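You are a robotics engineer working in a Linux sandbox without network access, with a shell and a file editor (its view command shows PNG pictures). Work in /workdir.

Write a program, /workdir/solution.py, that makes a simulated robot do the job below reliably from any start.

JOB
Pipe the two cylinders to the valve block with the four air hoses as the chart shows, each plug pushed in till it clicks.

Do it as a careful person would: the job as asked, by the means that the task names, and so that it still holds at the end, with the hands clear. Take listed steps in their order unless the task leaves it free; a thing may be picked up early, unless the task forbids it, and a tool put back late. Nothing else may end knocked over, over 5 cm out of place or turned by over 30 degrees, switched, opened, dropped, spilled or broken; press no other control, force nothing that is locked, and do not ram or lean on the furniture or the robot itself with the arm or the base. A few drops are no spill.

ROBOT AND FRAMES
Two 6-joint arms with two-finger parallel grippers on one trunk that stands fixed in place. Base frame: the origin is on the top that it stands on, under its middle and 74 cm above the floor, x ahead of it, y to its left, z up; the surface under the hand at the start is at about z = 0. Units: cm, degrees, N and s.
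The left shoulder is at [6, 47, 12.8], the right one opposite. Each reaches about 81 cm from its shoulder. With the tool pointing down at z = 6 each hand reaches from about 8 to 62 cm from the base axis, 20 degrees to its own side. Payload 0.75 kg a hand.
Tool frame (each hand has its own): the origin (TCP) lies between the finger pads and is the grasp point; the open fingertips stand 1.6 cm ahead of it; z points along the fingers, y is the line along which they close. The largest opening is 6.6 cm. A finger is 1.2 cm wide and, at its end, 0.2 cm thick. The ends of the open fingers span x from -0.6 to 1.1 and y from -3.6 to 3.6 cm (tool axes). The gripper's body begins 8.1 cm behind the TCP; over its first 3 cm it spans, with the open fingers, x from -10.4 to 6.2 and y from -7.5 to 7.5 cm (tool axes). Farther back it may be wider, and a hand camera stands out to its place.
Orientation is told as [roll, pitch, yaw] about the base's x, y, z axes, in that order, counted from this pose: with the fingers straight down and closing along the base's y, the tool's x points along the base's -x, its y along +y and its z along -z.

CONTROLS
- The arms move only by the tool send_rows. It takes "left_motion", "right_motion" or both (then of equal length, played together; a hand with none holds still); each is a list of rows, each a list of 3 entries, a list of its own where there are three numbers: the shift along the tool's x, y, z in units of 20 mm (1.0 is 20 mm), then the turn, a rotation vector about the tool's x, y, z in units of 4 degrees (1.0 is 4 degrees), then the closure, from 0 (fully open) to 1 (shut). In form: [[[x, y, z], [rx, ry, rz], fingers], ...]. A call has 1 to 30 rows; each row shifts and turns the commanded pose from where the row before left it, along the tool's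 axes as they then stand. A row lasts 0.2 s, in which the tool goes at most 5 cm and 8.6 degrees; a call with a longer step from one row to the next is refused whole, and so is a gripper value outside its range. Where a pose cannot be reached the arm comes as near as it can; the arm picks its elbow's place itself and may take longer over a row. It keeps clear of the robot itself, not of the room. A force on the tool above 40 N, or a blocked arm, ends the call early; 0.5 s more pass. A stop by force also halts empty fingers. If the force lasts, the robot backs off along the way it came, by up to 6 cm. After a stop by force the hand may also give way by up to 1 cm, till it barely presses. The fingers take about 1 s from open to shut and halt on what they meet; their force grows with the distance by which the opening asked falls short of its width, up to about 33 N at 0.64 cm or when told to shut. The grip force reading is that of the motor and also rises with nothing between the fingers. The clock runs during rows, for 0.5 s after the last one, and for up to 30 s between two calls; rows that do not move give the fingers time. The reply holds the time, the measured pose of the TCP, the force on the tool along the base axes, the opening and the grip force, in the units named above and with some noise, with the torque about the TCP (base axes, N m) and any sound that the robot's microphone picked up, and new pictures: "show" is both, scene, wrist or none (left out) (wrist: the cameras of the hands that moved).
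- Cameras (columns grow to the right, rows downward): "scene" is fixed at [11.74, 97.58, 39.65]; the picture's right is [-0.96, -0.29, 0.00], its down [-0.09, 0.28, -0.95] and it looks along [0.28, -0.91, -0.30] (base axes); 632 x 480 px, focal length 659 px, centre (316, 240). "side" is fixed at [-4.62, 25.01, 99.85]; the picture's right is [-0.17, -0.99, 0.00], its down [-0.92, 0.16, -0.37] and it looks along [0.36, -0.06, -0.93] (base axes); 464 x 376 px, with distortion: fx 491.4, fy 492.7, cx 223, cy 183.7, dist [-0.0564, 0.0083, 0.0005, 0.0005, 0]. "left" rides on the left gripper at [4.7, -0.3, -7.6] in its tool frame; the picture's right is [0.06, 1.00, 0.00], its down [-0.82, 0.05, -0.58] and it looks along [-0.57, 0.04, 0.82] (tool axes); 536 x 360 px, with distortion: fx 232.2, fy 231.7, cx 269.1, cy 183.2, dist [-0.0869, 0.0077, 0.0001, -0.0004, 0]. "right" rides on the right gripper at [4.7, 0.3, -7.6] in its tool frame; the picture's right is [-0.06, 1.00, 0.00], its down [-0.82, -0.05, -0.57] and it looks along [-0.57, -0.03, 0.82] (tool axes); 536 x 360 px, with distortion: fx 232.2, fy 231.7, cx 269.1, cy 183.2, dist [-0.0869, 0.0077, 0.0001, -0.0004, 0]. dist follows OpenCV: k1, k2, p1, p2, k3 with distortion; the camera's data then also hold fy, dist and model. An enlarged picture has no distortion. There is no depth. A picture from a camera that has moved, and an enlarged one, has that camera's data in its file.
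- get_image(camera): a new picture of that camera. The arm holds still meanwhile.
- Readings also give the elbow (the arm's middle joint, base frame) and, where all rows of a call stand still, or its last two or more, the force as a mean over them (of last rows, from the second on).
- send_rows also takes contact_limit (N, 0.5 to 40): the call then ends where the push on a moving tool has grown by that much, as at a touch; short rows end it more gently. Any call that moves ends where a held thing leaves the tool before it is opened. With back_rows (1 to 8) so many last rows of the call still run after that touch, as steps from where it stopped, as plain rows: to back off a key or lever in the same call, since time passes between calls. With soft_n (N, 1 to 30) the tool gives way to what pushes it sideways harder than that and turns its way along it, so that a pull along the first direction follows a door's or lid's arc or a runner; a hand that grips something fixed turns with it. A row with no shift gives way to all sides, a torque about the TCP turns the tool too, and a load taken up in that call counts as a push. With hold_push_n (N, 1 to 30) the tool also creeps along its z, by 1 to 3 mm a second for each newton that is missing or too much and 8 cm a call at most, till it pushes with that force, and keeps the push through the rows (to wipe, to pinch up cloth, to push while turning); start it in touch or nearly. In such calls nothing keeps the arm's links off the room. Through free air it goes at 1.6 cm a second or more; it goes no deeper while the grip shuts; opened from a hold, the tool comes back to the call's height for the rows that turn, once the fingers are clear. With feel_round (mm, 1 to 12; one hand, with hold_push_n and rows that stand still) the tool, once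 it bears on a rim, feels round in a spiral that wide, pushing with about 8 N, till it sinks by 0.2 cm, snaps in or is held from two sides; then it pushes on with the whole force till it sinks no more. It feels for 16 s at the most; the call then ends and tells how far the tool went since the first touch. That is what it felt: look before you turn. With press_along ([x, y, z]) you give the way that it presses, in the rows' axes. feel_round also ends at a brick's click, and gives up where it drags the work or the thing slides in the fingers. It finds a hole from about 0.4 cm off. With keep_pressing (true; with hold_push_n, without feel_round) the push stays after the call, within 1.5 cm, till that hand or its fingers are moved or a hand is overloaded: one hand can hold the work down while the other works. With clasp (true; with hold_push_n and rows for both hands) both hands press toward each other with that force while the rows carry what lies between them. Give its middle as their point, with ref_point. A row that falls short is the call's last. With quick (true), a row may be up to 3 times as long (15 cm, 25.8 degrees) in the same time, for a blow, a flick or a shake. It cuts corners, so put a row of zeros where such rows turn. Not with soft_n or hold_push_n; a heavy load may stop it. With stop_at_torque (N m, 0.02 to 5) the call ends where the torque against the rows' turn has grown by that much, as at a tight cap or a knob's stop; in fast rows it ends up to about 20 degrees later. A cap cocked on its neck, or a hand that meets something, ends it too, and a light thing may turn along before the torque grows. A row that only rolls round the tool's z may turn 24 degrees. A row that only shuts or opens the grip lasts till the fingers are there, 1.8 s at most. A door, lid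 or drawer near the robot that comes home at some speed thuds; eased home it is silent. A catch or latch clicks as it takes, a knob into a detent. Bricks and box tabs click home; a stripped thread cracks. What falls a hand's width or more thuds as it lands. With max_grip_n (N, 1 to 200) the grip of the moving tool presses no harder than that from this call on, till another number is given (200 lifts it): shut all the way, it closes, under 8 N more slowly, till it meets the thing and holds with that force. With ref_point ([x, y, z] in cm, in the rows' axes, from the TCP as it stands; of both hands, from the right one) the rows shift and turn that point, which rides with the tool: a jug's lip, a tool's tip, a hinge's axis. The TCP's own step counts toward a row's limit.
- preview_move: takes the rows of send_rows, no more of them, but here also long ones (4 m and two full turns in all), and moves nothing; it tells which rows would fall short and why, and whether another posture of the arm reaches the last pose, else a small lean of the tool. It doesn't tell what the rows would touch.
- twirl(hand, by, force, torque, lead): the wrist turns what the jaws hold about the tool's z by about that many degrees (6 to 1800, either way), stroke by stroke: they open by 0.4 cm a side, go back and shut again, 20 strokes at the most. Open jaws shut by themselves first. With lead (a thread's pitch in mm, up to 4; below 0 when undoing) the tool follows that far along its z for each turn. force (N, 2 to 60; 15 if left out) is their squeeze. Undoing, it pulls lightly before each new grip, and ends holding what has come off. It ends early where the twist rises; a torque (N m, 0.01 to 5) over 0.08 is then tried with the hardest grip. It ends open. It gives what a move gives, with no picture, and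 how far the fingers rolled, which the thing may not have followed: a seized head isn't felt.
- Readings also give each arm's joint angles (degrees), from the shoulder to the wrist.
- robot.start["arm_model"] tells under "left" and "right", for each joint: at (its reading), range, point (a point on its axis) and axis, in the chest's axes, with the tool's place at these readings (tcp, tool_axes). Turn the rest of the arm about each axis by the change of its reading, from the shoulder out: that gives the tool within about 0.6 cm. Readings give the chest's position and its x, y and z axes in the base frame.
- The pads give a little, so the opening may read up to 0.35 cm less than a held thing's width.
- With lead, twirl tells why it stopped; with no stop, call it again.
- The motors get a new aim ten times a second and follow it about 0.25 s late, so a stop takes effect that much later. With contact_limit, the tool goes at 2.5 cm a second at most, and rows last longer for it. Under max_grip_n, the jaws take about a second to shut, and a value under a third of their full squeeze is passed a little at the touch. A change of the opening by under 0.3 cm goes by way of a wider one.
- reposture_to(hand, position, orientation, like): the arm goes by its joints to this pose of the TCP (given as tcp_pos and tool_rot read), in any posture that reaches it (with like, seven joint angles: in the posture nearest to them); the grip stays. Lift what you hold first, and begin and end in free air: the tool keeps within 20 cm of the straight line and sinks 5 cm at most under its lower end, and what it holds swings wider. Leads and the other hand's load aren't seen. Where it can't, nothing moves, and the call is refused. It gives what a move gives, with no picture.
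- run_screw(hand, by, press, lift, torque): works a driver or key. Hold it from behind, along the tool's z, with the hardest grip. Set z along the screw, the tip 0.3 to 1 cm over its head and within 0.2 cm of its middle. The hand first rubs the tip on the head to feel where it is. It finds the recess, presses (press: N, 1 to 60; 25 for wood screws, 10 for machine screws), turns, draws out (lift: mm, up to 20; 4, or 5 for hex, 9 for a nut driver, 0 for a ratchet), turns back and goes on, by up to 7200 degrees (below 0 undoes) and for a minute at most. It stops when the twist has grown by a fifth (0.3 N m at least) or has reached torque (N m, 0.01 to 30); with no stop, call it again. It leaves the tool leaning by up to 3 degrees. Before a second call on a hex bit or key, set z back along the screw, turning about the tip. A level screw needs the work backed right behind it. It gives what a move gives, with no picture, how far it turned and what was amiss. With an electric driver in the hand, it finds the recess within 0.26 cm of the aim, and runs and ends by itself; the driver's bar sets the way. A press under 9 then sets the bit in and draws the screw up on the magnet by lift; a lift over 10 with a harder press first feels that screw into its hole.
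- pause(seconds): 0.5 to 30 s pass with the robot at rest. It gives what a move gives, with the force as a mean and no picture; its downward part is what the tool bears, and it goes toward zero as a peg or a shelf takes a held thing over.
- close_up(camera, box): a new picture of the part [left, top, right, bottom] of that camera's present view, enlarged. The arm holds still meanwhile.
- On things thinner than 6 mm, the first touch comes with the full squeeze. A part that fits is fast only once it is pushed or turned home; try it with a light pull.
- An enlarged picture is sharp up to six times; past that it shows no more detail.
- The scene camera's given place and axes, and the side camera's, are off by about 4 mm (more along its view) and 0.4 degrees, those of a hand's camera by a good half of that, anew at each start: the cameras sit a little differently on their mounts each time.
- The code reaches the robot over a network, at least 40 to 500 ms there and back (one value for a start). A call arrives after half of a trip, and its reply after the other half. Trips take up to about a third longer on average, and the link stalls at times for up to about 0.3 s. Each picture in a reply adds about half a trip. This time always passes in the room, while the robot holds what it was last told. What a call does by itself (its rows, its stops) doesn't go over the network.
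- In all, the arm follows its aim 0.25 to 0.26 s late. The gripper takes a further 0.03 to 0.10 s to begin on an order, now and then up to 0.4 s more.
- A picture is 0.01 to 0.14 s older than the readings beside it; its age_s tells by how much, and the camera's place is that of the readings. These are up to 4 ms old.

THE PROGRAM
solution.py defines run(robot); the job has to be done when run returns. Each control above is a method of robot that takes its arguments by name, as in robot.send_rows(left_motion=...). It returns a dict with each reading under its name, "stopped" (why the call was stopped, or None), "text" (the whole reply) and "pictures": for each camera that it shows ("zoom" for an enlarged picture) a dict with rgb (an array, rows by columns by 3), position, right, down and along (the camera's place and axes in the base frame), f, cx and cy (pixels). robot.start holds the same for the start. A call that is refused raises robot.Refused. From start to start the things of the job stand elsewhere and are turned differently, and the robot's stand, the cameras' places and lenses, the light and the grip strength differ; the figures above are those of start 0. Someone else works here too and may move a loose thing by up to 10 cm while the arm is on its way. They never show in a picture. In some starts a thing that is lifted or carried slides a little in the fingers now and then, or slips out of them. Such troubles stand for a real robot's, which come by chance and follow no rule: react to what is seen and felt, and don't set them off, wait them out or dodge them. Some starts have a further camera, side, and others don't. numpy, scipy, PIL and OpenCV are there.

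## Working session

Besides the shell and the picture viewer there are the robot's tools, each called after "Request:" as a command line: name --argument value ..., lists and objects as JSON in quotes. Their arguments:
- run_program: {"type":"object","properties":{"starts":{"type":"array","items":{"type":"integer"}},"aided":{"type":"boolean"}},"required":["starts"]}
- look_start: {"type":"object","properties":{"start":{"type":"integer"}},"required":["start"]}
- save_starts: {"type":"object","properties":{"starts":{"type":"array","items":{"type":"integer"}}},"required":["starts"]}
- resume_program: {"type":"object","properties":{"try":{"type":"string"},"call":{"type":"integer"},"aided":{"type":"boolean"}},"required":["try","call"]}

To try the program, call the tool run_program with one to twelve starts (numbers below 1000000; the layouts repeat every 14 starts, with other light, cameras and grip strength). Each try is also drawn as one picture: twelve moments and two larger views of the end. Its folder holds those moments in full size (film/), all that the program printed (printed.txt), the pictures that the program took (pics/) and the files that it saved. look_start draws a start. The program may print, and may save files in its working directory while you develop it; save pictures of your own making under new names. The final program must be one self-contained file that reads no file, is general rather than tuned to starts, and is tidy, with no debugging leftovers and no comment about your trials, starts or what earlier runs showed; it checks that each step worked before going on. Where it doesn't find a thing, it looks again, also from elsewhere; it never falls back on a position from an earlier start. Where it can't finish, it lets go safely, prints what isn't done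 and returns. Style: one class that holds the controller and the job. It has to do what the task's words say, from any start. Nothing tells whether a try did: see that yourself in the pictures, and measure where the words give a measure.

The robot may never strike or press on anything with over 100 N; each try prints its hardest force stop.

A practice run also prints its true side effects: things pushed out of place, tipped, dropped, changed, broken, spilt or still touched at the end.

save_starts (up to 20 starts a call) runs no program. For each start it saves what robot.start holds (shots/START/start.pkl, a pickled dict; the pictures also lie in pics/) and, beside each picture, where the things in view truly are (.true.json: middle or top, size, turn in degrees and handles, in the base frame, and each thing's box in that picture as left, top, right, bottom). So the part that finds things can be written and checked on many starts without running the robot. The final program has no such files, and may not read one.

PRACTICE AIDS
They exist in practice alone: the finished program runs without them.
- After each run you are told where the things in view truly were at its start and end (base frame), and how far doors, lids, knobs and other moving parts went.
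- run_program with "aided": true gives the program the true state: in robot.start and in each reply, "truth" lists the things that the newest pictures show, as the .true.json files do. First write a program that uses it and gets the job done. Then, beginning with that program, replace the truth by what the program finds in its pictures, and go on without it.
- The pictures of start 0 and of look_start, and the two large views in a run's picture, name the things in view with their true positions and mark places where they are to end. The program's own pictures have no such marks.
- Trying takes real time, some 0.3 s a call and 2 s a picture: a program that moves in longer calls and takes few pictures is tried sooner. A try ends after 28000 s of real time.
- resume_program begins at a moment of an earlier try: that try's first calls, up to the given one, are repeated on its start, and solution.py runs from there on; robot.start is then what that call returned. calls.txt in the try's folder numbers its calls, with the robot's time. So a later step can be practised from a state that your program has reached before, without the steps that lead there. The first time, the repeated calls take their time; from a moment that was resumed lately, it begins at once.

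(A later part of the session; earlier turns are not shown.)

Request:
run_program --starts '[108,117,127,130,112,116,122,123,115,119,121,120]' --aided true

```text
start 108: the program ran to its end; ended at 620 s after 407 calls; force stops 0; side effects: none; picture: runs/057_start108/film.png
truly, at the start (base frame, cm): blue air hose middle [47.8, 4.8, 0.3]; blue hose plug middle [48.0, 25.8, 0.6], turned 179.0 degrees; blue hose plug middle [47.9, -16.2, 0.6], turned 0.0 degrees; yellow air hose middle [42.2, 22.7, 0.3]; yellow hose plug middle [47.0, 43.0, 0.6], turned -11.0 degrees; yellow hose plug middle [39.3, 2.1, 0.6], turned -178.0 degrees; red air hose middle [52.8, 20.4, 0.4]; red hose plug middle [55.3, 41.1, 0.7], turned 176.0 degrees; red hose plug middle [50.8, -0.3, 0.7], turned -4.0 degrees; black air hose middle [42.8, 23.5, 0.3]; black hose plug middle [41.9, 44.5, 0.6], turned 180.0 degrees; black hose plug middle [44.3, 2.7, 0.6], turned -4.0 degrees; plug-in relay middle [36.8, -22.8, 2.0], turned -90.0 degrees; red fuse middle [30.8, -22.8, 1.9], turned -90.0 degrees; plug-in relay middle [36.8, -27.6, 2.0], turned -90.0 degrees; yellow fuse middle [30.8, -27.6, 1.9], turned -90.0 degrees
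truly, at the end (base frame, cm): blue air hose middle [37.0, 22.4, 8.8]; blue hose plug middle [28.3, 20.4, 5.8], turned -31.0 degrees; blue hose plug middle [33.9, 31.5, 5.8], turned 33.0 degrees; yellow air hose middle [24.9, 4.3, 8.5]; yellow hose plug middle [28.3, 16.8, 5.8], turned -21.0 degrees; yellow hose plug middle [27.5, -1.5, 5.8], turned 96.0 degrees; red air hose middle [22.5, 20.0, 9.4]; red hose plug middle [27.5, 31.4, 5.9], turned 88.0 degrees; red hose plug middle [28.2, 13.2, 5.9], turned -39.0 degrees; black air hose middle [37.8, 3.7, 9.3]; black hose plug middle [33.9, -1.5, 5.8], turned -34.0 degrees; black hose plug middle [28.3, 9.6, 5.8], turned 90.0 degrees; power converter middle [30.8, -37.2, 1.8], turned -90.0 degrees; terminal plug middle [24.8, -34.0, 1.7], turned -90.0 degrees; logic card middle [30.8, -32.4, 2.3], turned -90.0 degrees; plug-in relay middle [36.8, -37.2, 2.0], turned -90.0 degrees
DONE {'LIFT DOWN': 'black', 'LIFT UP': 'yellow', '4': 'black', '3': 'red', '2': 'yellow', '1': 'blue', 'LID DOWN': 'blue', 'LID UP': 'red'} 0

start 117: the program ran to its end; ended at 698 s after 549 calls; force stops 0; side effects: none; picture: runs/057_start117/film.png
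truly, at the start (base frame, cm): blue air hose middle [47.0, 8.8, 0.4]; blue hose plug middle [42.5, 29.0, 0.6], turned -158.0 degrees; blue hose plug middle [52.3, -11.0, 0.7], turned 14.0 degrees; yellow air hose middle [36.9, 22.0, 0.3]; yellow hose plug middle [37.1, 43.0, 0.6], turned -1.0 degrees; yellow hose plug middle [36.5, 1.1, 0.6], turned 179.0 degrees; red air hose middle [46.2, 20.1, 0.3]; red hose plug middle [45.8, 41.0, 0.6], turned 2.0 degrees; red hose plug middle [46.4, -0.8, 0.6], turned -179.0 degrees; black air hose middle [40.4, 20.5, 0.3]; black hose plug middle [40.6, 41.5, 0.7], turned 179.0 degrees; black hose plug middle [40.1, -0.5, 0.7], turned -1.0 degrees; plug-in relay middle [31.8, -22.8, 2.0], turned -90.0 degrees; red fuse middle [25.8, -22.8, 1.9], turned -90.0 degrees; plug-in relay middle [31.8, -27.6, 2.0], turned -90.0 degrees; terminal plug middle [19.8, -26.0, 1.7], turned -90.0 degrees
truly, at the end (base frame, cm): blue air hose middle [27.6, 20.9, 8.2]; blue hose plug middle [23.3, 20.4, 5.8], turned -157.0 degrees; blue hose plug middle [28.9, 31.5, 5.8], turned 35.0 degrees; yellow air hose middle [21.4, 3.3, 7.8]; yellow hose plug middle [23.2, 16.8, 5.9], turned -14.0 degrees; yellow hose plug middle [22.5, -1.5, 5.8], turned 73.0 degrees; red air hose middle [19.2, 18.0, 8.2]; red hose plug middle [22.5, 31.5, 5.8], turned -119.0 degrees; red hose plug middle [23.3, 13.2, 5.8], turned 133.0 degrees; black air hose middle [32.7, 4.2, 10.4]; black hose plug middle [28.9, -1.5, 5.8], turned -38.0 degrees; black hose plug middle [23.3, 9.6, 5.8], turned 131.0 degrees; power converter middle [25.8, -37.2, 1.8], turned -90.0 degrees; logic card middle [25.8, -32.4, 2.3], turned -90.0 degrees; plug-in relay middle [31.8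, -37.2, 2.0], turned -90.0 degrees; terminal plug middle [19.8, -34.0, 1.7], turned -90.0 degrees
DONE {'LIFT DOWN': 'black', 'LIFT UP': 'yellow', '4': 'black', '3': 'red', '2': 'yellow', '1': 'blue', 'LID DOWN': 'blue', 'LID UP': 'red'} 0

start 127: the program ran to its end; ended at 468 s after 323 calls; force stops 0; side effects: none; picture: runs/057_start127/film.png
truly, at the start (base frame, cm): blue air hose middle [36.3, 7.5, 0.4]; blue hose plug middle [35.4, 28.4, 0.6], turned 0.0 degrees; blue hose plug middle [36.6, -13.5, 0.6], turned 180.0 degrees; yellow air hose middle [32.0, 5.7, 0.3]; yellow hose plug middle [31.3, 26.7, 0.6], turned 2.0 degrees; yellow hose plug middle [32.4, -15.3, 0.6], turned -179.0 degrees; red air hose middle [41.6, 14.4, 0.3]; red hose plug middle [41.7, 35.4, 0.6], turned 0.0 degrees; red hose plug middle [41.4, -6.5, 0.6], turned 180.0 degrees; black air hose middle [37.3, 21.3, 0.3]; black hose plug middle [40.5, 41.7, 0.7], turned 179.0 degrees; black hose plug middle [33.6, 0.9, 0.7], turned 178.0 degrees; plug-in relay middle [26.8, -22.8, 2.0], turned -90.0 degrees; air line chart middle [53.2, 15.0, 13.3], turned -90.0 degrees; red fuse middle [20.8, -22.8, 1.9], turned -90.0 degrees; plug-in relay middle [26.8, -27.6, 2.0], turned -90.0 degrees
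truly, at the end (base frame, cm): blue air hose middle [26.2, 22.0, 11.8]; blue hose plug middle [18.3, 20.4, 5.8], turned -32.0 degrees; blue hose plug middle [23.9, 31.5, 5.8], turned 48.0 degrees; yellow air hose middle [14.8, 3.8, 9.4]; yellow hose plug middle [18.3, 16.8, 5.8], turned -21.0 degrees; yellow hose plug middle [17.5, -1.5, 5.8], turned 20.0 degrees; red air hose middle [23.3, 21.7, 9.9]; red hose plug middle [17.5, 31.5, 5.8], turned 38.0 degrees; red hose plug middle [18.3, 13.2, 5.8], turned 165.0 degrees; black air hose middle [27.3, 4.1, 6.6]; black hose plug middle [23.9, -1.5, 5.8], turned -40.0 degrees; black hose plug middle [18.3, 9.6, 5.8], turned 127.0 degrees; plug-in relay middle [26.8, -37.2, 2.0], turned -90.0 degrees; power converter middle [20.8, -37.2, 1.8], turned -90.0 degrees; plug-in relay middle [26.8, -32.4, 2.0], turned -90.0 degrees; logic card middle [20.8, -32.4, 2.3], turned -90.0 degrees
DONE {'LIFT DOWN': 'black', 'LIFT UP': 'yellow', '4': 'black', '3': 'red', '2': 'yellow', '1': 'blue', 'LID DOWN': 'blue', 'LID UP': 'red'} 0

start 130: the program ran to its end; ended at 995 s after 801 calls; force stops 1, the hardest at 40 N; side effects: al red hose a is still touched; al red hose is still touched; picture: runs/057_start130/film.png
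truly, at the start (base frame, cm): blue air hose middle [41.7, 24.6, 0.5]; blue hose plug middle [38.7, 45.0, 0.7], turned 14.0 degrees; blue hose plug middle [38.8, 4.2, 0.7], turned 168.0 degrees; yellow air hose middle [39.7, 7.8, 0.4]; yellow hose plug middle [34.8, 27.7, 0.6], turned 25.0 degrees; yellow hose plug middle [40.5, -13.1, 0.6], turned -179.0 degrees; red air hose middle [47.7, 21.3, 0.4]; red hose plug middle [50.6, 42.0, 0.7], turned 176.0 degrees; red hose plug middle [45.5, 0.6, 0.6], turned -5.0 degrees; black air hose middle [38.0, 13.6, 0.4]; black hose plug middle [46.9, 32.2, 0.7], turned 147.0 degrees; black hose plug middle [36.0, -6.7, 0.6], turned 7.0 degrees; plug-in relay middle [31.8, -37.2, 2.0], turned -90.0 degrees; relay unit chassis middle [30.3, -56.0, 4.1], turned -90.0 degrees; plug-in relay middle [31.8, -32.4, 2.0], turned -90.0 degrees; main board middle [43.8, -30.0, 2.5], turned -90.0 degrees
truly, at the end (base frame, cm): blue air hose middle [28.2, 20.9, 7.0]; blue hose plug middle [28.9, 31.5, 5.8], turned -5.0 degrees; blue hose plug middle [23.3, 20.4, 5.8], turned -109.0 degrees; yellow air hose middle [27.9, 4.9, 9.7]; yellow hose plug middle [23.3, 16.8, 5.8], turned 161.0 degrees; yellow hose plug middle [22.6, -1.5, 5.8], turned -101.0 degrees; red air hose middle [22.2, 31.9, 10.3]; red hose plug middle [22.5, 31.5, 6.1], turned -122.0 degrees; red hose plug middle [16.4, 29.5, 1.3], turned 150.0 degrees; black air hose middle [31.4, 2.1, 9.0]; black hose plug middle [28.9, -1.5, 5.8], turned 159.0 degrees; black hose plug middle [23.3, 9.6, 5.8], turned -74.0 degrees; power converter middle [25.8, -37.2, 1.8], turned -90.0 degrees; logic card middle [25.8, -32.4, 2.3], turned -90.0 degrees; plug-in relay middle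 [31.8, -37.2, 2.0], turned -90.0 degrees; terminal plug middle [19.8, -34.0, 1.7], turned -90.0 degrees
    > TROUBLE the plug has slipped in the fingers
    > TROUBLE stopped in row 1 (left hand): the force on the tool passed its limit at 40 N (the readings are from after the stop); the commanded pose     > TROUBLE another hose was taken along
    > TROUBLE another hose was taken along
    > TROUBLE another hose was taken along
ABORT

start 112: the program ran to its end; ended at 811 s after 652 calls; force stops 0; side effects: none; picture: runs/057_start112/film.png
truly, at the start (base frame, cm): blue air hose middle [42.7, 6.4, 0.3]; blue hose plug middle [43.2, 27.4, 0.6], turned 179.0 degrees; blue hose plug middle [42.2, -14.6, 0.6], turned 0.0 degrees; yellow air hose middle [38.1, 21.1, 0.3]; yellow hose plug middle [39.2, 42.0, 0.6], turned -4.0 degrees; yellow hose plug middle [36.8, 0.2, 0.6], turned 177.0 degrees; red air hose middle [48.9, 21.5, 0.4]; red hose plug middle [51.7, 42.2, 0.7], turned -12.0 degrees; red hose plug middle [46.3, 0.8, 0.6], turned 175.0 degrees; black air hose middle [41.3, 12.6, 0.5]; black hose plug middle [40.8, 33.6, 0.6], turned -180.0 degrees; black hose plug middle [45.4, -7.7, 0.6], turned 19.0 degrees; plug-in relay middle [31.8, -37.2, 2.0], turned -90.0 degrees; relay unit chassis middle [30.3, -56.0, 4.1], turned -90.0 degrees; plug-in relay middle [31.8, -32.4, 2.0], turned -90.0 degrees; power converter middle [25.8, -37.2, 1.8], turned -90.0 degrees
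truly, at the end (base frame, cm): blue air hose middle [31.8, 22.3, 11.2]; blue hose plug middle [23.3, 20.4, 5.8], turned -23.0 degrees; blue hose plug middle [28.9, 31.5, 5.8], turned 46.0 degrees; yellow air hose middle [20.0, 4.3, 8.3]; yellow hose plug middle [23.3, 16.8, 5.8], turned -20.0 degrees; yellow hose plug middle [22.5, -1.5, 5.8], turned 95.0 degrees; red air hose middle [26.5, 23.4, 8.9]; red hose plug middle [22.5, 31.5, 5.8], turned -141.0 degrees; red hose plug middle [23.3, 13.2, 5.8], turned -158.0 degrees; black air hose middle [32.7, 4.5, 9.7]; black hose plug middle [28.9, -1.5, 5.8], turned -26.0 degrees; black hose plug middle [23.3, 9.6, 5.8], turned 113.0 degrees; power converter middle [25.8, -37.2, 1.8], turned -90.0 degrees; plug-in relay middle [31.8, -37.2, 2.0], turned -90.0 degrees; logic card middle [25.8, -32.4, 2.3], turned -90.0 degrees; terminal plug middle [19.8, -34.0, 1.7], turned -90.0 degrees
    > TROUBLE the plug has slipped in the fingers
    > TROUBLE the plug is not between the fingers
    > TROUBLE another hose was taken along
    > TROUBLE another hose was taken along
    > TROUBLE another hose was taken along
DONE {'LIFT DOWN': 'black', 'LIFT UP': 'yellow', '4': 'black', '3': 'red', '2': 'yellow', '1': 'blue', 'LID DOWN': 'blue', 'LID UP': 'red'} 0

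start 116: the program ran to its end; ended at 553 s after 445 calls; force stops 0; side effects: none; picture: runs/057_start116/film.png
truly, at the start (base frame, cm): blue air hose middle [41.7, 24.6, 0.5]; blue hose plug middle [38.7, 45.0, 0.7], turned 14.0 degrees; blue hose plug middle [38.8, 4.2, 0.7], turned 168.0 degrees; yellow air hose middle [39.7, 7.8, 0.4]; yellow hose plug middle [34.8, 27.7, 0.6], turned 25.0 degrees; yellow hose plug middle [40.5, -13.1, 0.6], turned -179.0 degrees; red air hose middle [47.7, 21.3, 0.4]; red hose plug middle [50.6, 42.0, 0.7], turned 176.0 degrees; red hose plug middle [45.5, 0.6, 0.6], turned -5.0 degrees; black air hose middle [38.0, 13.6, 0.4]; black hose plug middle [46.9, 32.2, 0.7], turned 147.0 degrees; black hose plug middle [36.0, -6.7, 0.6], turned 7.0 degrees; plug-in relay middle [31.8, -22.8, 2.0], turned -90.0 degrees; red fuse middle [25.8, -22.8, 1.9], turned -90.0 degrees; terminal plug middle [19.8, -26.0, 1.7], turned -90.0 degrees; plug-in relay middle [31.8, -27.6, 2.0], turned -90.0 degrees
truly, at the end (base frame, cm): blue air hose middle [30.9, 21.5, 11.0]; blue hose plug middle [23.3, 20.4, 5.8], turned 121.0 degrees; blue hose plug middle [28.9, 31.5, 5.8], turned -128.0 degrees; yellow air hose middle [27.6, 4.4, 9.2]; yellow hose plug middle [23.2, 16.8, 5.9], turned -27.0 degrees; yellow hose plug middle [22.5, -1.5, 5.8], turned 83.0 degrees; red air hose middle [17.8, 19.7, 8.7]; red hose plug middle [22.5, 31.4, 5.9], turned 57.0 degrees; red hose plug middle [23.3, 13.2, 5.8], turned -19.0 degrees; black air hose middle [31.0, 0.9, 8.7]; black hose plug middle [28.9, -1.5, 5.8], turned 136.0 degrees; black hose plug middle [23.4, 9.6, 5.8], turned -85.0 degrees; power converter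 middle [25.8, -37.2, 1.8], turned -90.0 degrees; logic card middle [25.8, -32.4, 2.3], turned -90.0 degrees; plug-in relay middle [31.8, -37.2, 2.0], turned -90.0 degrees; terminal plug middle [19.8, -34.0, 1.7], turned -90.0 degrees
DONE {'LIFT DOWN': 'black', 'LIFT UP': 'yellow', '4': 'black', '3': 'red', '2': 'yellow', '1': 'blue', 'LID DOWN': 'blue', 'LID UP': 'red'} 0

start 122: the program ran to its end; ended at 725 s after 505 calls; force stops 0; side effects: none; picture: runs/057_start122/film.png
truly, at the start (base frame, cm): blue air hose middle [47.8, 4.8, 0.3]; blue hose plug middle [47.9, 25.8, 0.6], turned 179.0 degrees; blue hose plug middle [47.9, -16.2, 0.6], turned 0.0 degrees; yellow air hose middle [42.2, 22.7, 0.3]; yellow hose plug middle [47.0, 43.0, 0.6], turned -11.0 degrees; yellow hose plug middle [39.3, 2.1, 0.6], turned -178.0 degrees; red air hose middle [52.8, 20.4, 0.4]; red hose plug middle [55.3, 41.1, 0.7], turned 176.0 degrees; red hose plug middle [50.8, -0.2, 0.7], turned -4.0 degrees; black air hose middle [42.8, 23.6, 0.3]; black hose plug middle [41.9, 44.5, 0.6], turned 180.0 degrees; black hose plug middle [44.3, 2.7, 0.6], turned -4.0 degrees; red fuse middle [30.8, -22.8, 1.9], turned -90.0 degrees; air line chart middle [63.2, 15.0, 13.3], turned -90.0 degrees; plug-in relay middle [36.8, -22.8, 2.0], turned -90.0 degrees; terminal plug middle [24.8, -26.0, 1.7], turned -90.0 degrees
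truly, at the end (base frame, cm): blue air hose middle [36.8, 21.9, 9.8]; blue hose plug middle [28.3, 20.4, 5.8], turned -23.0 degrees; blue hose plug middle [33.9, 31.5, 5.8], turned 35.0 degrees; yellow air hose middle [26.1, 3.4, 8.4]; yellow hose plug middle [28.3, 16.8, 5.8], turned -18.0 degrees; yellow hose plug middle [27.5, -1.5, 5.8], turned 96.0 degrees; red air hose middle [29.8, 23.2, 9.7]; red hose plug middle [27.5, 31.5, 5.8], turned 84.0 degrees; red hose plug middle [28.3, 13.2, 5.8], turned -38.0 degrees; black air hose middle [37.7, 4.6, 10.1]; black hose plug middle [33.9, -1.5, 5.8], turned -13.0 degrees; black hose plug middle [28.2, 9.6, 5.8], turned 108.0 degrees; terminal plug middle [24.8, -34.0, 1.7], turned -90.0 degrees; power converter middle [30.8, -37.2, 1.8], turned -90.0 degrees; logic card middle [30.8, -32.4, 2.3], turned -90.0 degrees; plug-in relay middle [36.8, -37.2, 2.0], turned -90.0 degrees
    > TROUBLE another hose was taken along
DONE {'LIFT DOWN': 'black', 'LIFT UP': 'yellow', '4': 'black', '3': 'red', '2': 'yellow', '1': 'blue', 'LID DOWN': 'blue', 'LID UP': 'red'} 0

start 123: the program ran to its end; ended at 633 s after 421 calls; force stops 0; side effects: none; picture: runs/057_start123/film.png
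truly, at the start (base frame, cm): blue air hose middle [44.1, 6.8, 0.3]; blue hose plug middle [43.0, 27.7, 0.6], turned -177.0 degrees; blue hose plug middle [45.4, -14.2, 0.6], turned 3.0 degrees; yellow air hose middle [35.5, 14.9, 1.4]; yellow hose plug middle [31.8, 34.9, 1.9], turned -104.0 degrees; yellow hose plug middle [36.7, -5.9, 0.6], turned 0.0 degrees; red air hose middle [47.7, 21.4, 0.4]; red hose plug middle [50.2, 42.1, 0.7], turned -16.0 degrees; red hose plug middle [45.5, 0.7, 0.7], turned 173.0 degrees; black air hose middle [38.0, 23.2, 0.3]; black hose plug middle [36.0, 44.1, 0.6], turned -171.0 degrees; black hose plug middle [40.0, 2.3, 0.6], turned 5.0 degrees; plug-in relay middle [31.8, -37.2, 2.0], turned -90.0 degrees; relay unit chassis middle [30.3, -56.0, 4.1], turned -90.0 degrees; plug-in relay middle [31.8, -32.4, 2.0], turned -90.0 degrees; power converter middle [25.8, -37.2, 1.8], turned -90.0 degrees
truly, at the end (base frame, cm): blue air hose middle [31.8, 22.9, 7.2]; blue hose plug middle [23.3, 20.4, 5.8], turned -23.0 degrees; blue hose plug middle [28.9, 31.5, 5.8], turned 47.0 degrees; yellow air hose middle [26.1, 4.0, 9.5]; yellow hose plug middle [23.3, 16.8, 5.8], turned -102.0 degrees; yellow hose plug middle [22.5, -1.5, 5.8], turned 156.0 degrees; red air hose middle [19.7, 20.3, 11.1]; red hose plug middle [22.5, 31.5, 5.8], turned 61.0 degrees; red hose plug middle [23.3, 13.2, 5.8], turned 19.0 degrees; black air hose middle [32.7, 3.4, 9.3]; black hose plug middle [28.9, -1.5, 5.8], turned -21.0 degrees; black hose plug middle [23.3, 9.6, 5.8], turned 125.0 degrees; power converter middle [25.8, -37.2, 1.8], turned -90.0 degrees; plug-in relay middle [31.8, -37.2, 2.0], turned -90.0 degrees; logic card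 middle [25.8, -32.4, 2.3], turned -90.0 degrees; terminal plug middle [19.8, -34.0, 1.7], turned -90.0 degrees
    > TROUBLE the fingers are blocked on their way down
DONE {'LIFT DOWN': 'black', 'LIFT UP': 'yellow', '4': 'black', '3': 'red', '2': 'yellow', '1': 'blue', 'LID DOWN': 'blue', 'LID UP': 'red'} 0

start 115: the program ran to its end; ended at 492 s after 326 calls; force stops 0; side effects: none; picture: runs/057_start115/film.png
truly, at the start (base frame, cm): blue air hose middle [45.2, 23.9, 0.3]; blue hose plug middle [48.9, 44.6, 0.6], turned 170.0 degrees; blue hose plug middle [41.8, 3.2, 0.6], turned -9.0 degrees; yellow air hose middle [36.4, 24.7, 0.3]; yellow hose plug middle [35.2, 45.6, 0.6], turned 3.0 degrees; yellow hose plug middle [37.3, 3.7, 0.6], turned -177.0 degrees; red air hose middle [44.5, 9.0, 0.4]; red hose plug middle [43.8, 30.0, 0.7], turned -159.0 degrees; red hose plug middle [43.7, -11.9, 0.6], turned -4.0 degrees; black air hose middle [41.8, 16.9, 0.3]; black hose plug middle [43.4, 37.8, 0.7], turned 175.0 degrees; black hose plug middle [40.4, -4.1, 0.7], turned -3.0 degrees; plug-in relay middle [31.8, -22.8, 2.0], turned -90.0 degrees; red fuse middle [25.8, -22.8, 1.9], turned -90.0 degrees; plug-in relay middle [31.8, -27.6, 2.0], turned -90.0 degrees; yellow fuse middle [25.8, -27.6, 1.9], turned -90.0 degrees
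truly, at the end (base frame, cm): blue air hose middle [32.1, 22.3, 9.2]; blue hose plug middle [23.3, 20.4, 5.8], turned -37.0 degrees; blue hose plug middle [28.9, 31.5, 5.8], turned 58.0 degrees; yellow air hose middle [19.5, 4.2, 8.6]; yellow hose plug middle [23.3, 16.8, 5.8], turned -19.0 degrees; yellow hose plug middle [22.4, -1.5, 5.9], turned 83.0 degrees; red air hose middle [20.2, 18.5, 7.3]; red hose plug middle [22.5, 31.5, 5.8], turned 24.0 degrees; red hose plug middle [23.3, 13.2, 5.8], turned 10.0 degrees; black air hose middle [32.8, 4.1, 10.2]; black hose plug middle [28.9, -1.5, 5.8], turned -27.0 degrees; black hose plug middle [23.3, 9.6, 5.8], turned 106.0 degrees; power converter middle [25.8, -37.2, 1.8], turned -90.0 degrees; plug-in relay middle [31.8, -37.2, 2.0], turned -90.0 degrees; logic card middle [25.8, -32.4, 2.3], turned -90.0 degrees; terminal plug middle [19.8, -34.0, 1.7], turned -90.0 degrees
DONE {'LIFT DOWN': 'black', 'LIFT UP': 'yellow', '4': 'black', '3': 'red', '2': 'yellow', '1': 'blue', 'LID DOWN': 'blue', 'LID UP': 'red'} 0

start 119: the program ran to its end; ended at 511 s after 323 calls; force stops 0; side effects: none; picture: runs/057_start119/film.png
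truly, at the start (base frame, cm): blue air hose middle [48.4, 15.0, 0.3]; blue hose plug middle [48.5, 36.0, 0.6], turned 180.0 degrees; blue hose plug middle [48.5, -6.0, 0.6], turned 0.0 degrees; yellow air hose middle [41.0, 15.4, 0.3]; yellow hose plug middle [41.0, 36.4, 0.6], turned 0.0 degrees; yellow hose plug middle [40.8, -5.6, 0.6], turned 180.0 degrees; red air hose middle [51.8, 15.0, 0.3]; red hose plug middle [51.7, 36.0, 0.6], turned 0.0 degrees; red hose plug middle [51.7, -6.0, 0.6], turned 180.0 degrees; black air hose middle [45.0, 19.3, 0.3]; black hose plug middle [44.8, 40.3, 0.7], turned -180.0 degrees; black hose plug middle [45.1, -1.7, 0.7], turned 0.0 degrees; red fuse middle [30.8, -22.8, 1.9], turned -90.0 degrees; plug-in relay middle [36.8, -22.8, 2.0], turned -90.0 degrees; terminal plug middle [24.8, -26.0, 1.7], turned -90.0 degrees; yellow fuse middle [30.8, -27.6, 1.9], turned -90.0 degrees
truly, at the end (base frame, cm): blue air hose middle [36.7, 22.0, 8.2]; blue hose plug middle [28.3, 20.4, 5.8], turned -29.0 degrees; blue hose plug middle [33.9, 31.5, 5.8], turned 32.0 degrees; yellow air hose middle [25.4, 4.0, 8.3]; yellow hose plug middle [28.3, 16.8, 5.8], turned -19.0 degrees; yellow hose plug middle [27.5, -1.6, 5.9], turned 119.0 degrees; red air hose middle [24.2, 18.2, 8.1]; red hose plug middle [27.5, 31.5, 5.8], turned -110.0 degrees; red hose plug middle [28.3, 13.2, 5.8], turned 145.0 degrees; black air hose middle [37.7, 3.5, 9.2]; black hose plug middle [33.9, -1.5, 5.8], turned -25.0 degrees; black hose plug middle [28.3, 9.6, 5.8], turned 82.0 degrees; power converter middle [30.8, -37.2, 1.8], turned -90.0 degrees; terminal plug middle [24.8, -34.0, 1.7], turned -90.0 degrees; logic card middle [30.8, -32.4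, 2.3], turned -90.0 degrees; plug-in relay middle [36.8, -37.2, 2.0], turned -90.0 degrees
DONE {'LIFT DOWN': 'black', 'LIFT UP': 'yellow', '4': 'black', '3': 'red', '2': 'yellow', '1': 'blue', 'LID DOWN': 'blue', 'LID UP': 'red'} 0

start 121: the program ran to its end; ended at 835 s after 533 calls; force stops 0; side effects: none; picture: runs/057_start121/film.png
truly, at the start (base frame, cm): blue air hose middle [51.1, 8.7, 0.3]; blue hose plug middle [48.7, 29.5, 0.6], turned -173.0 degrees; blue hose plug middle [53.6, -12.1, 0.6], turned 6.0 degrees; yellow air hose middle [39.5, 23.5, 0.3]; yellow hose plug middle [37.3, 44.3, 0.6], turned 6.0 degrees; yellow hose plug middle [41.6, 2.6, 0.6], turned -174.0 degrees; red air hose middle [47.7, 21.9, 0.3]; red hose plug middle [44.8, 42.7, 0.6], turned -171.0 degrees; red hose plug middle [49.1, 1.0, 0.6], turned -1.0 degrees; black air hose middle [47.1, 11.2, 0.3]; black hose plug middle [44.4, 32.0, 0.7], turned -173.0 degrees; black hose plug middle [49.9, -9.6, 0.7], turned 8.0 degrees; plug-in relay middle [36.8, -22.8, 2.0], turned -90.0 degrees; red fuse middle [30.8, -22.8, 1.9], turned -90.0 degrees; plug-in relay middle [36.8, -27.6, 2.0], turned -90.0 degrees; yellow fuse middle [30.8, -27.6, 1.9], turned -90.0 degrees
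truly, at the end (base frame, cm): blue air hose middle [36.8, 21.9, 8.7]; blue hose plug middle [28.3, 20.4, 5.8], turned -34.0 degrees; blue hose plug middle [33.9, 31.5, 5.8], turned 33.0 degrees; yellow air hose middle [25.3, 4.2, 8.5]; yellow hose plug middle [28.2, 16.8, 5.8], turned -19.0 degrees; yellow hose plug middle [27.4, -1.5, 5.8], turned 127.0 degrees; red air hose middle [24.3, 18.1, 8.1]; red hose plug middle [27.5, 31.5, 5.8], turned -90.0 degrees; red hose plug middle [28.2, 13.2, 5.9], turned 130.0 degrees; black air hose middle [37.5, 3.2, 6.8]; black hose plug middle [33.9, -1.5, 5.9], turned -31.0 degrees; black hose plug middle [28.3, 9.6, 5.8], turned 138.0 degrees; terminal plug middle [24.8, -34.0, 1.7], turned -90.0 degrees; power converter middle [30.8, -37.2, 1.8], turned -90.0 degrees; logic card middle [30.8, -32.4, 2.3], turned -90.0 degrees; plug-in relay middle [36.8, -37.2, 2.0], turned -90.0 degrees
    > TROUBLE the fingers are blocked on their way down
    > TROUBLE the fingers are blocked on their way down
    > TROUBLE the plug did not click into 4
DONE {'LIFT DOWN': 'black', 'LIFT UP': 'yellow', '4': 'black', '3': 'red', '2': 'yellow', '1': 'blue', 'LID DOWN': 'blue', 'LID UP': 'red'} 0

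start 120: the program ran to its end; ended at 593 s after 376 calls; force stops 0; side effects: none; picture: runs/057_start120/film.png
truly, at the start (base frame, cm): blue air hose middle [41.9, 23.6, 0.3]; blue hose plug middle [42.3, 44.6, 0.6], turned 179.0 degrees; blue hose plug middle [41.7, 2.7, 0.6], turned -1.0 degrees; yellow air hose middle [35.5, 15.7, 0.3]; yellow hose plug middle [35.1, 36.7, 0.6], turned 1.0 degrees; yellow hose plug middle [35.7, -5.2, 0.6], turned -179.0 degrees; red air hose middle [46.6, 8.8, 0.3]; red hose plug middle [45.2, 29.8, 0.6], turned 4.0 degrees; red hose plug middle [47.8, -12.1, 0.6], turned -177.0 degrees; black air hose middle [40.3, 10.1, 0.3]; black hose plug middle [40.0, 31.0, 0.7], turned -179.0 degrees; black hose plug middle [40.7, -10.9, 0.7], turned 1.0 degrees; plug-in relay middle [31.8, -22.8, 2.0], turned -90.0 degrees; red fuse middle [25.8, -22.8, 1.9], turned -90.0 degrees; terminal plug middle [19.8, -26.0, 1.7], turned -90.0 degrees; plug-in relay middle [31.8, -27.6, 2.0], turned -90.0 degrees
truly, at the end (base frame, cm): blue air hose middle [31.7, 21.9, 8.4]; blue hose plug middle [23.3, 20.4, 5.8], turned -33.0 degrees; blue hose plug middle [28.9, 31.5, 5.8], turned 33.0 degrees; yellow air hose middle [19.2, 4.5, 9.0]; yellow hose plug middle [23.3, 16.8, 5.8], turned -15.0 degrees; yellow hose plug middle [22.5, -1.5, 5.8], turned 93.0 degrees; red air hose middle [18.8, 18.4, 8.2]; red hose plug middle [22.5, 31.5, 5.8], turned -111.0 degrees; red hose plug middle [23.3, 13.2, 5.8], turned 126.0 degrees; black air hose middle [32.8, 3.6, 10.0]; black hose plug middle [28.9, -1.5, 5.8], turned -31.0 degrees; black hose plug middle [23.3, 9.6, 5.8], turned 93.0 degrees; power converter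 middle [25.8, -37.2, 1.8], turned -90.0 degrees; logic card middle [25.8, -32.4, 2.3], turned -90.0 degrees; plug-in relay middle [31.8, -37.2, 2.0], turned -90.0 degrees; terminal plug middle [19.8, -34.0, 1.7], turned -90.0 degrees
    > TROUBLE another hose was taken along
DONE {'LIFT DOWN': 'black', 'LIFT UP': 'yellow', '4': 'black', '3': 'red', '2': 'yellow', '1': 'blue', 'LID DOWN': 'blue', 'LID UP': 'red'} 0
```

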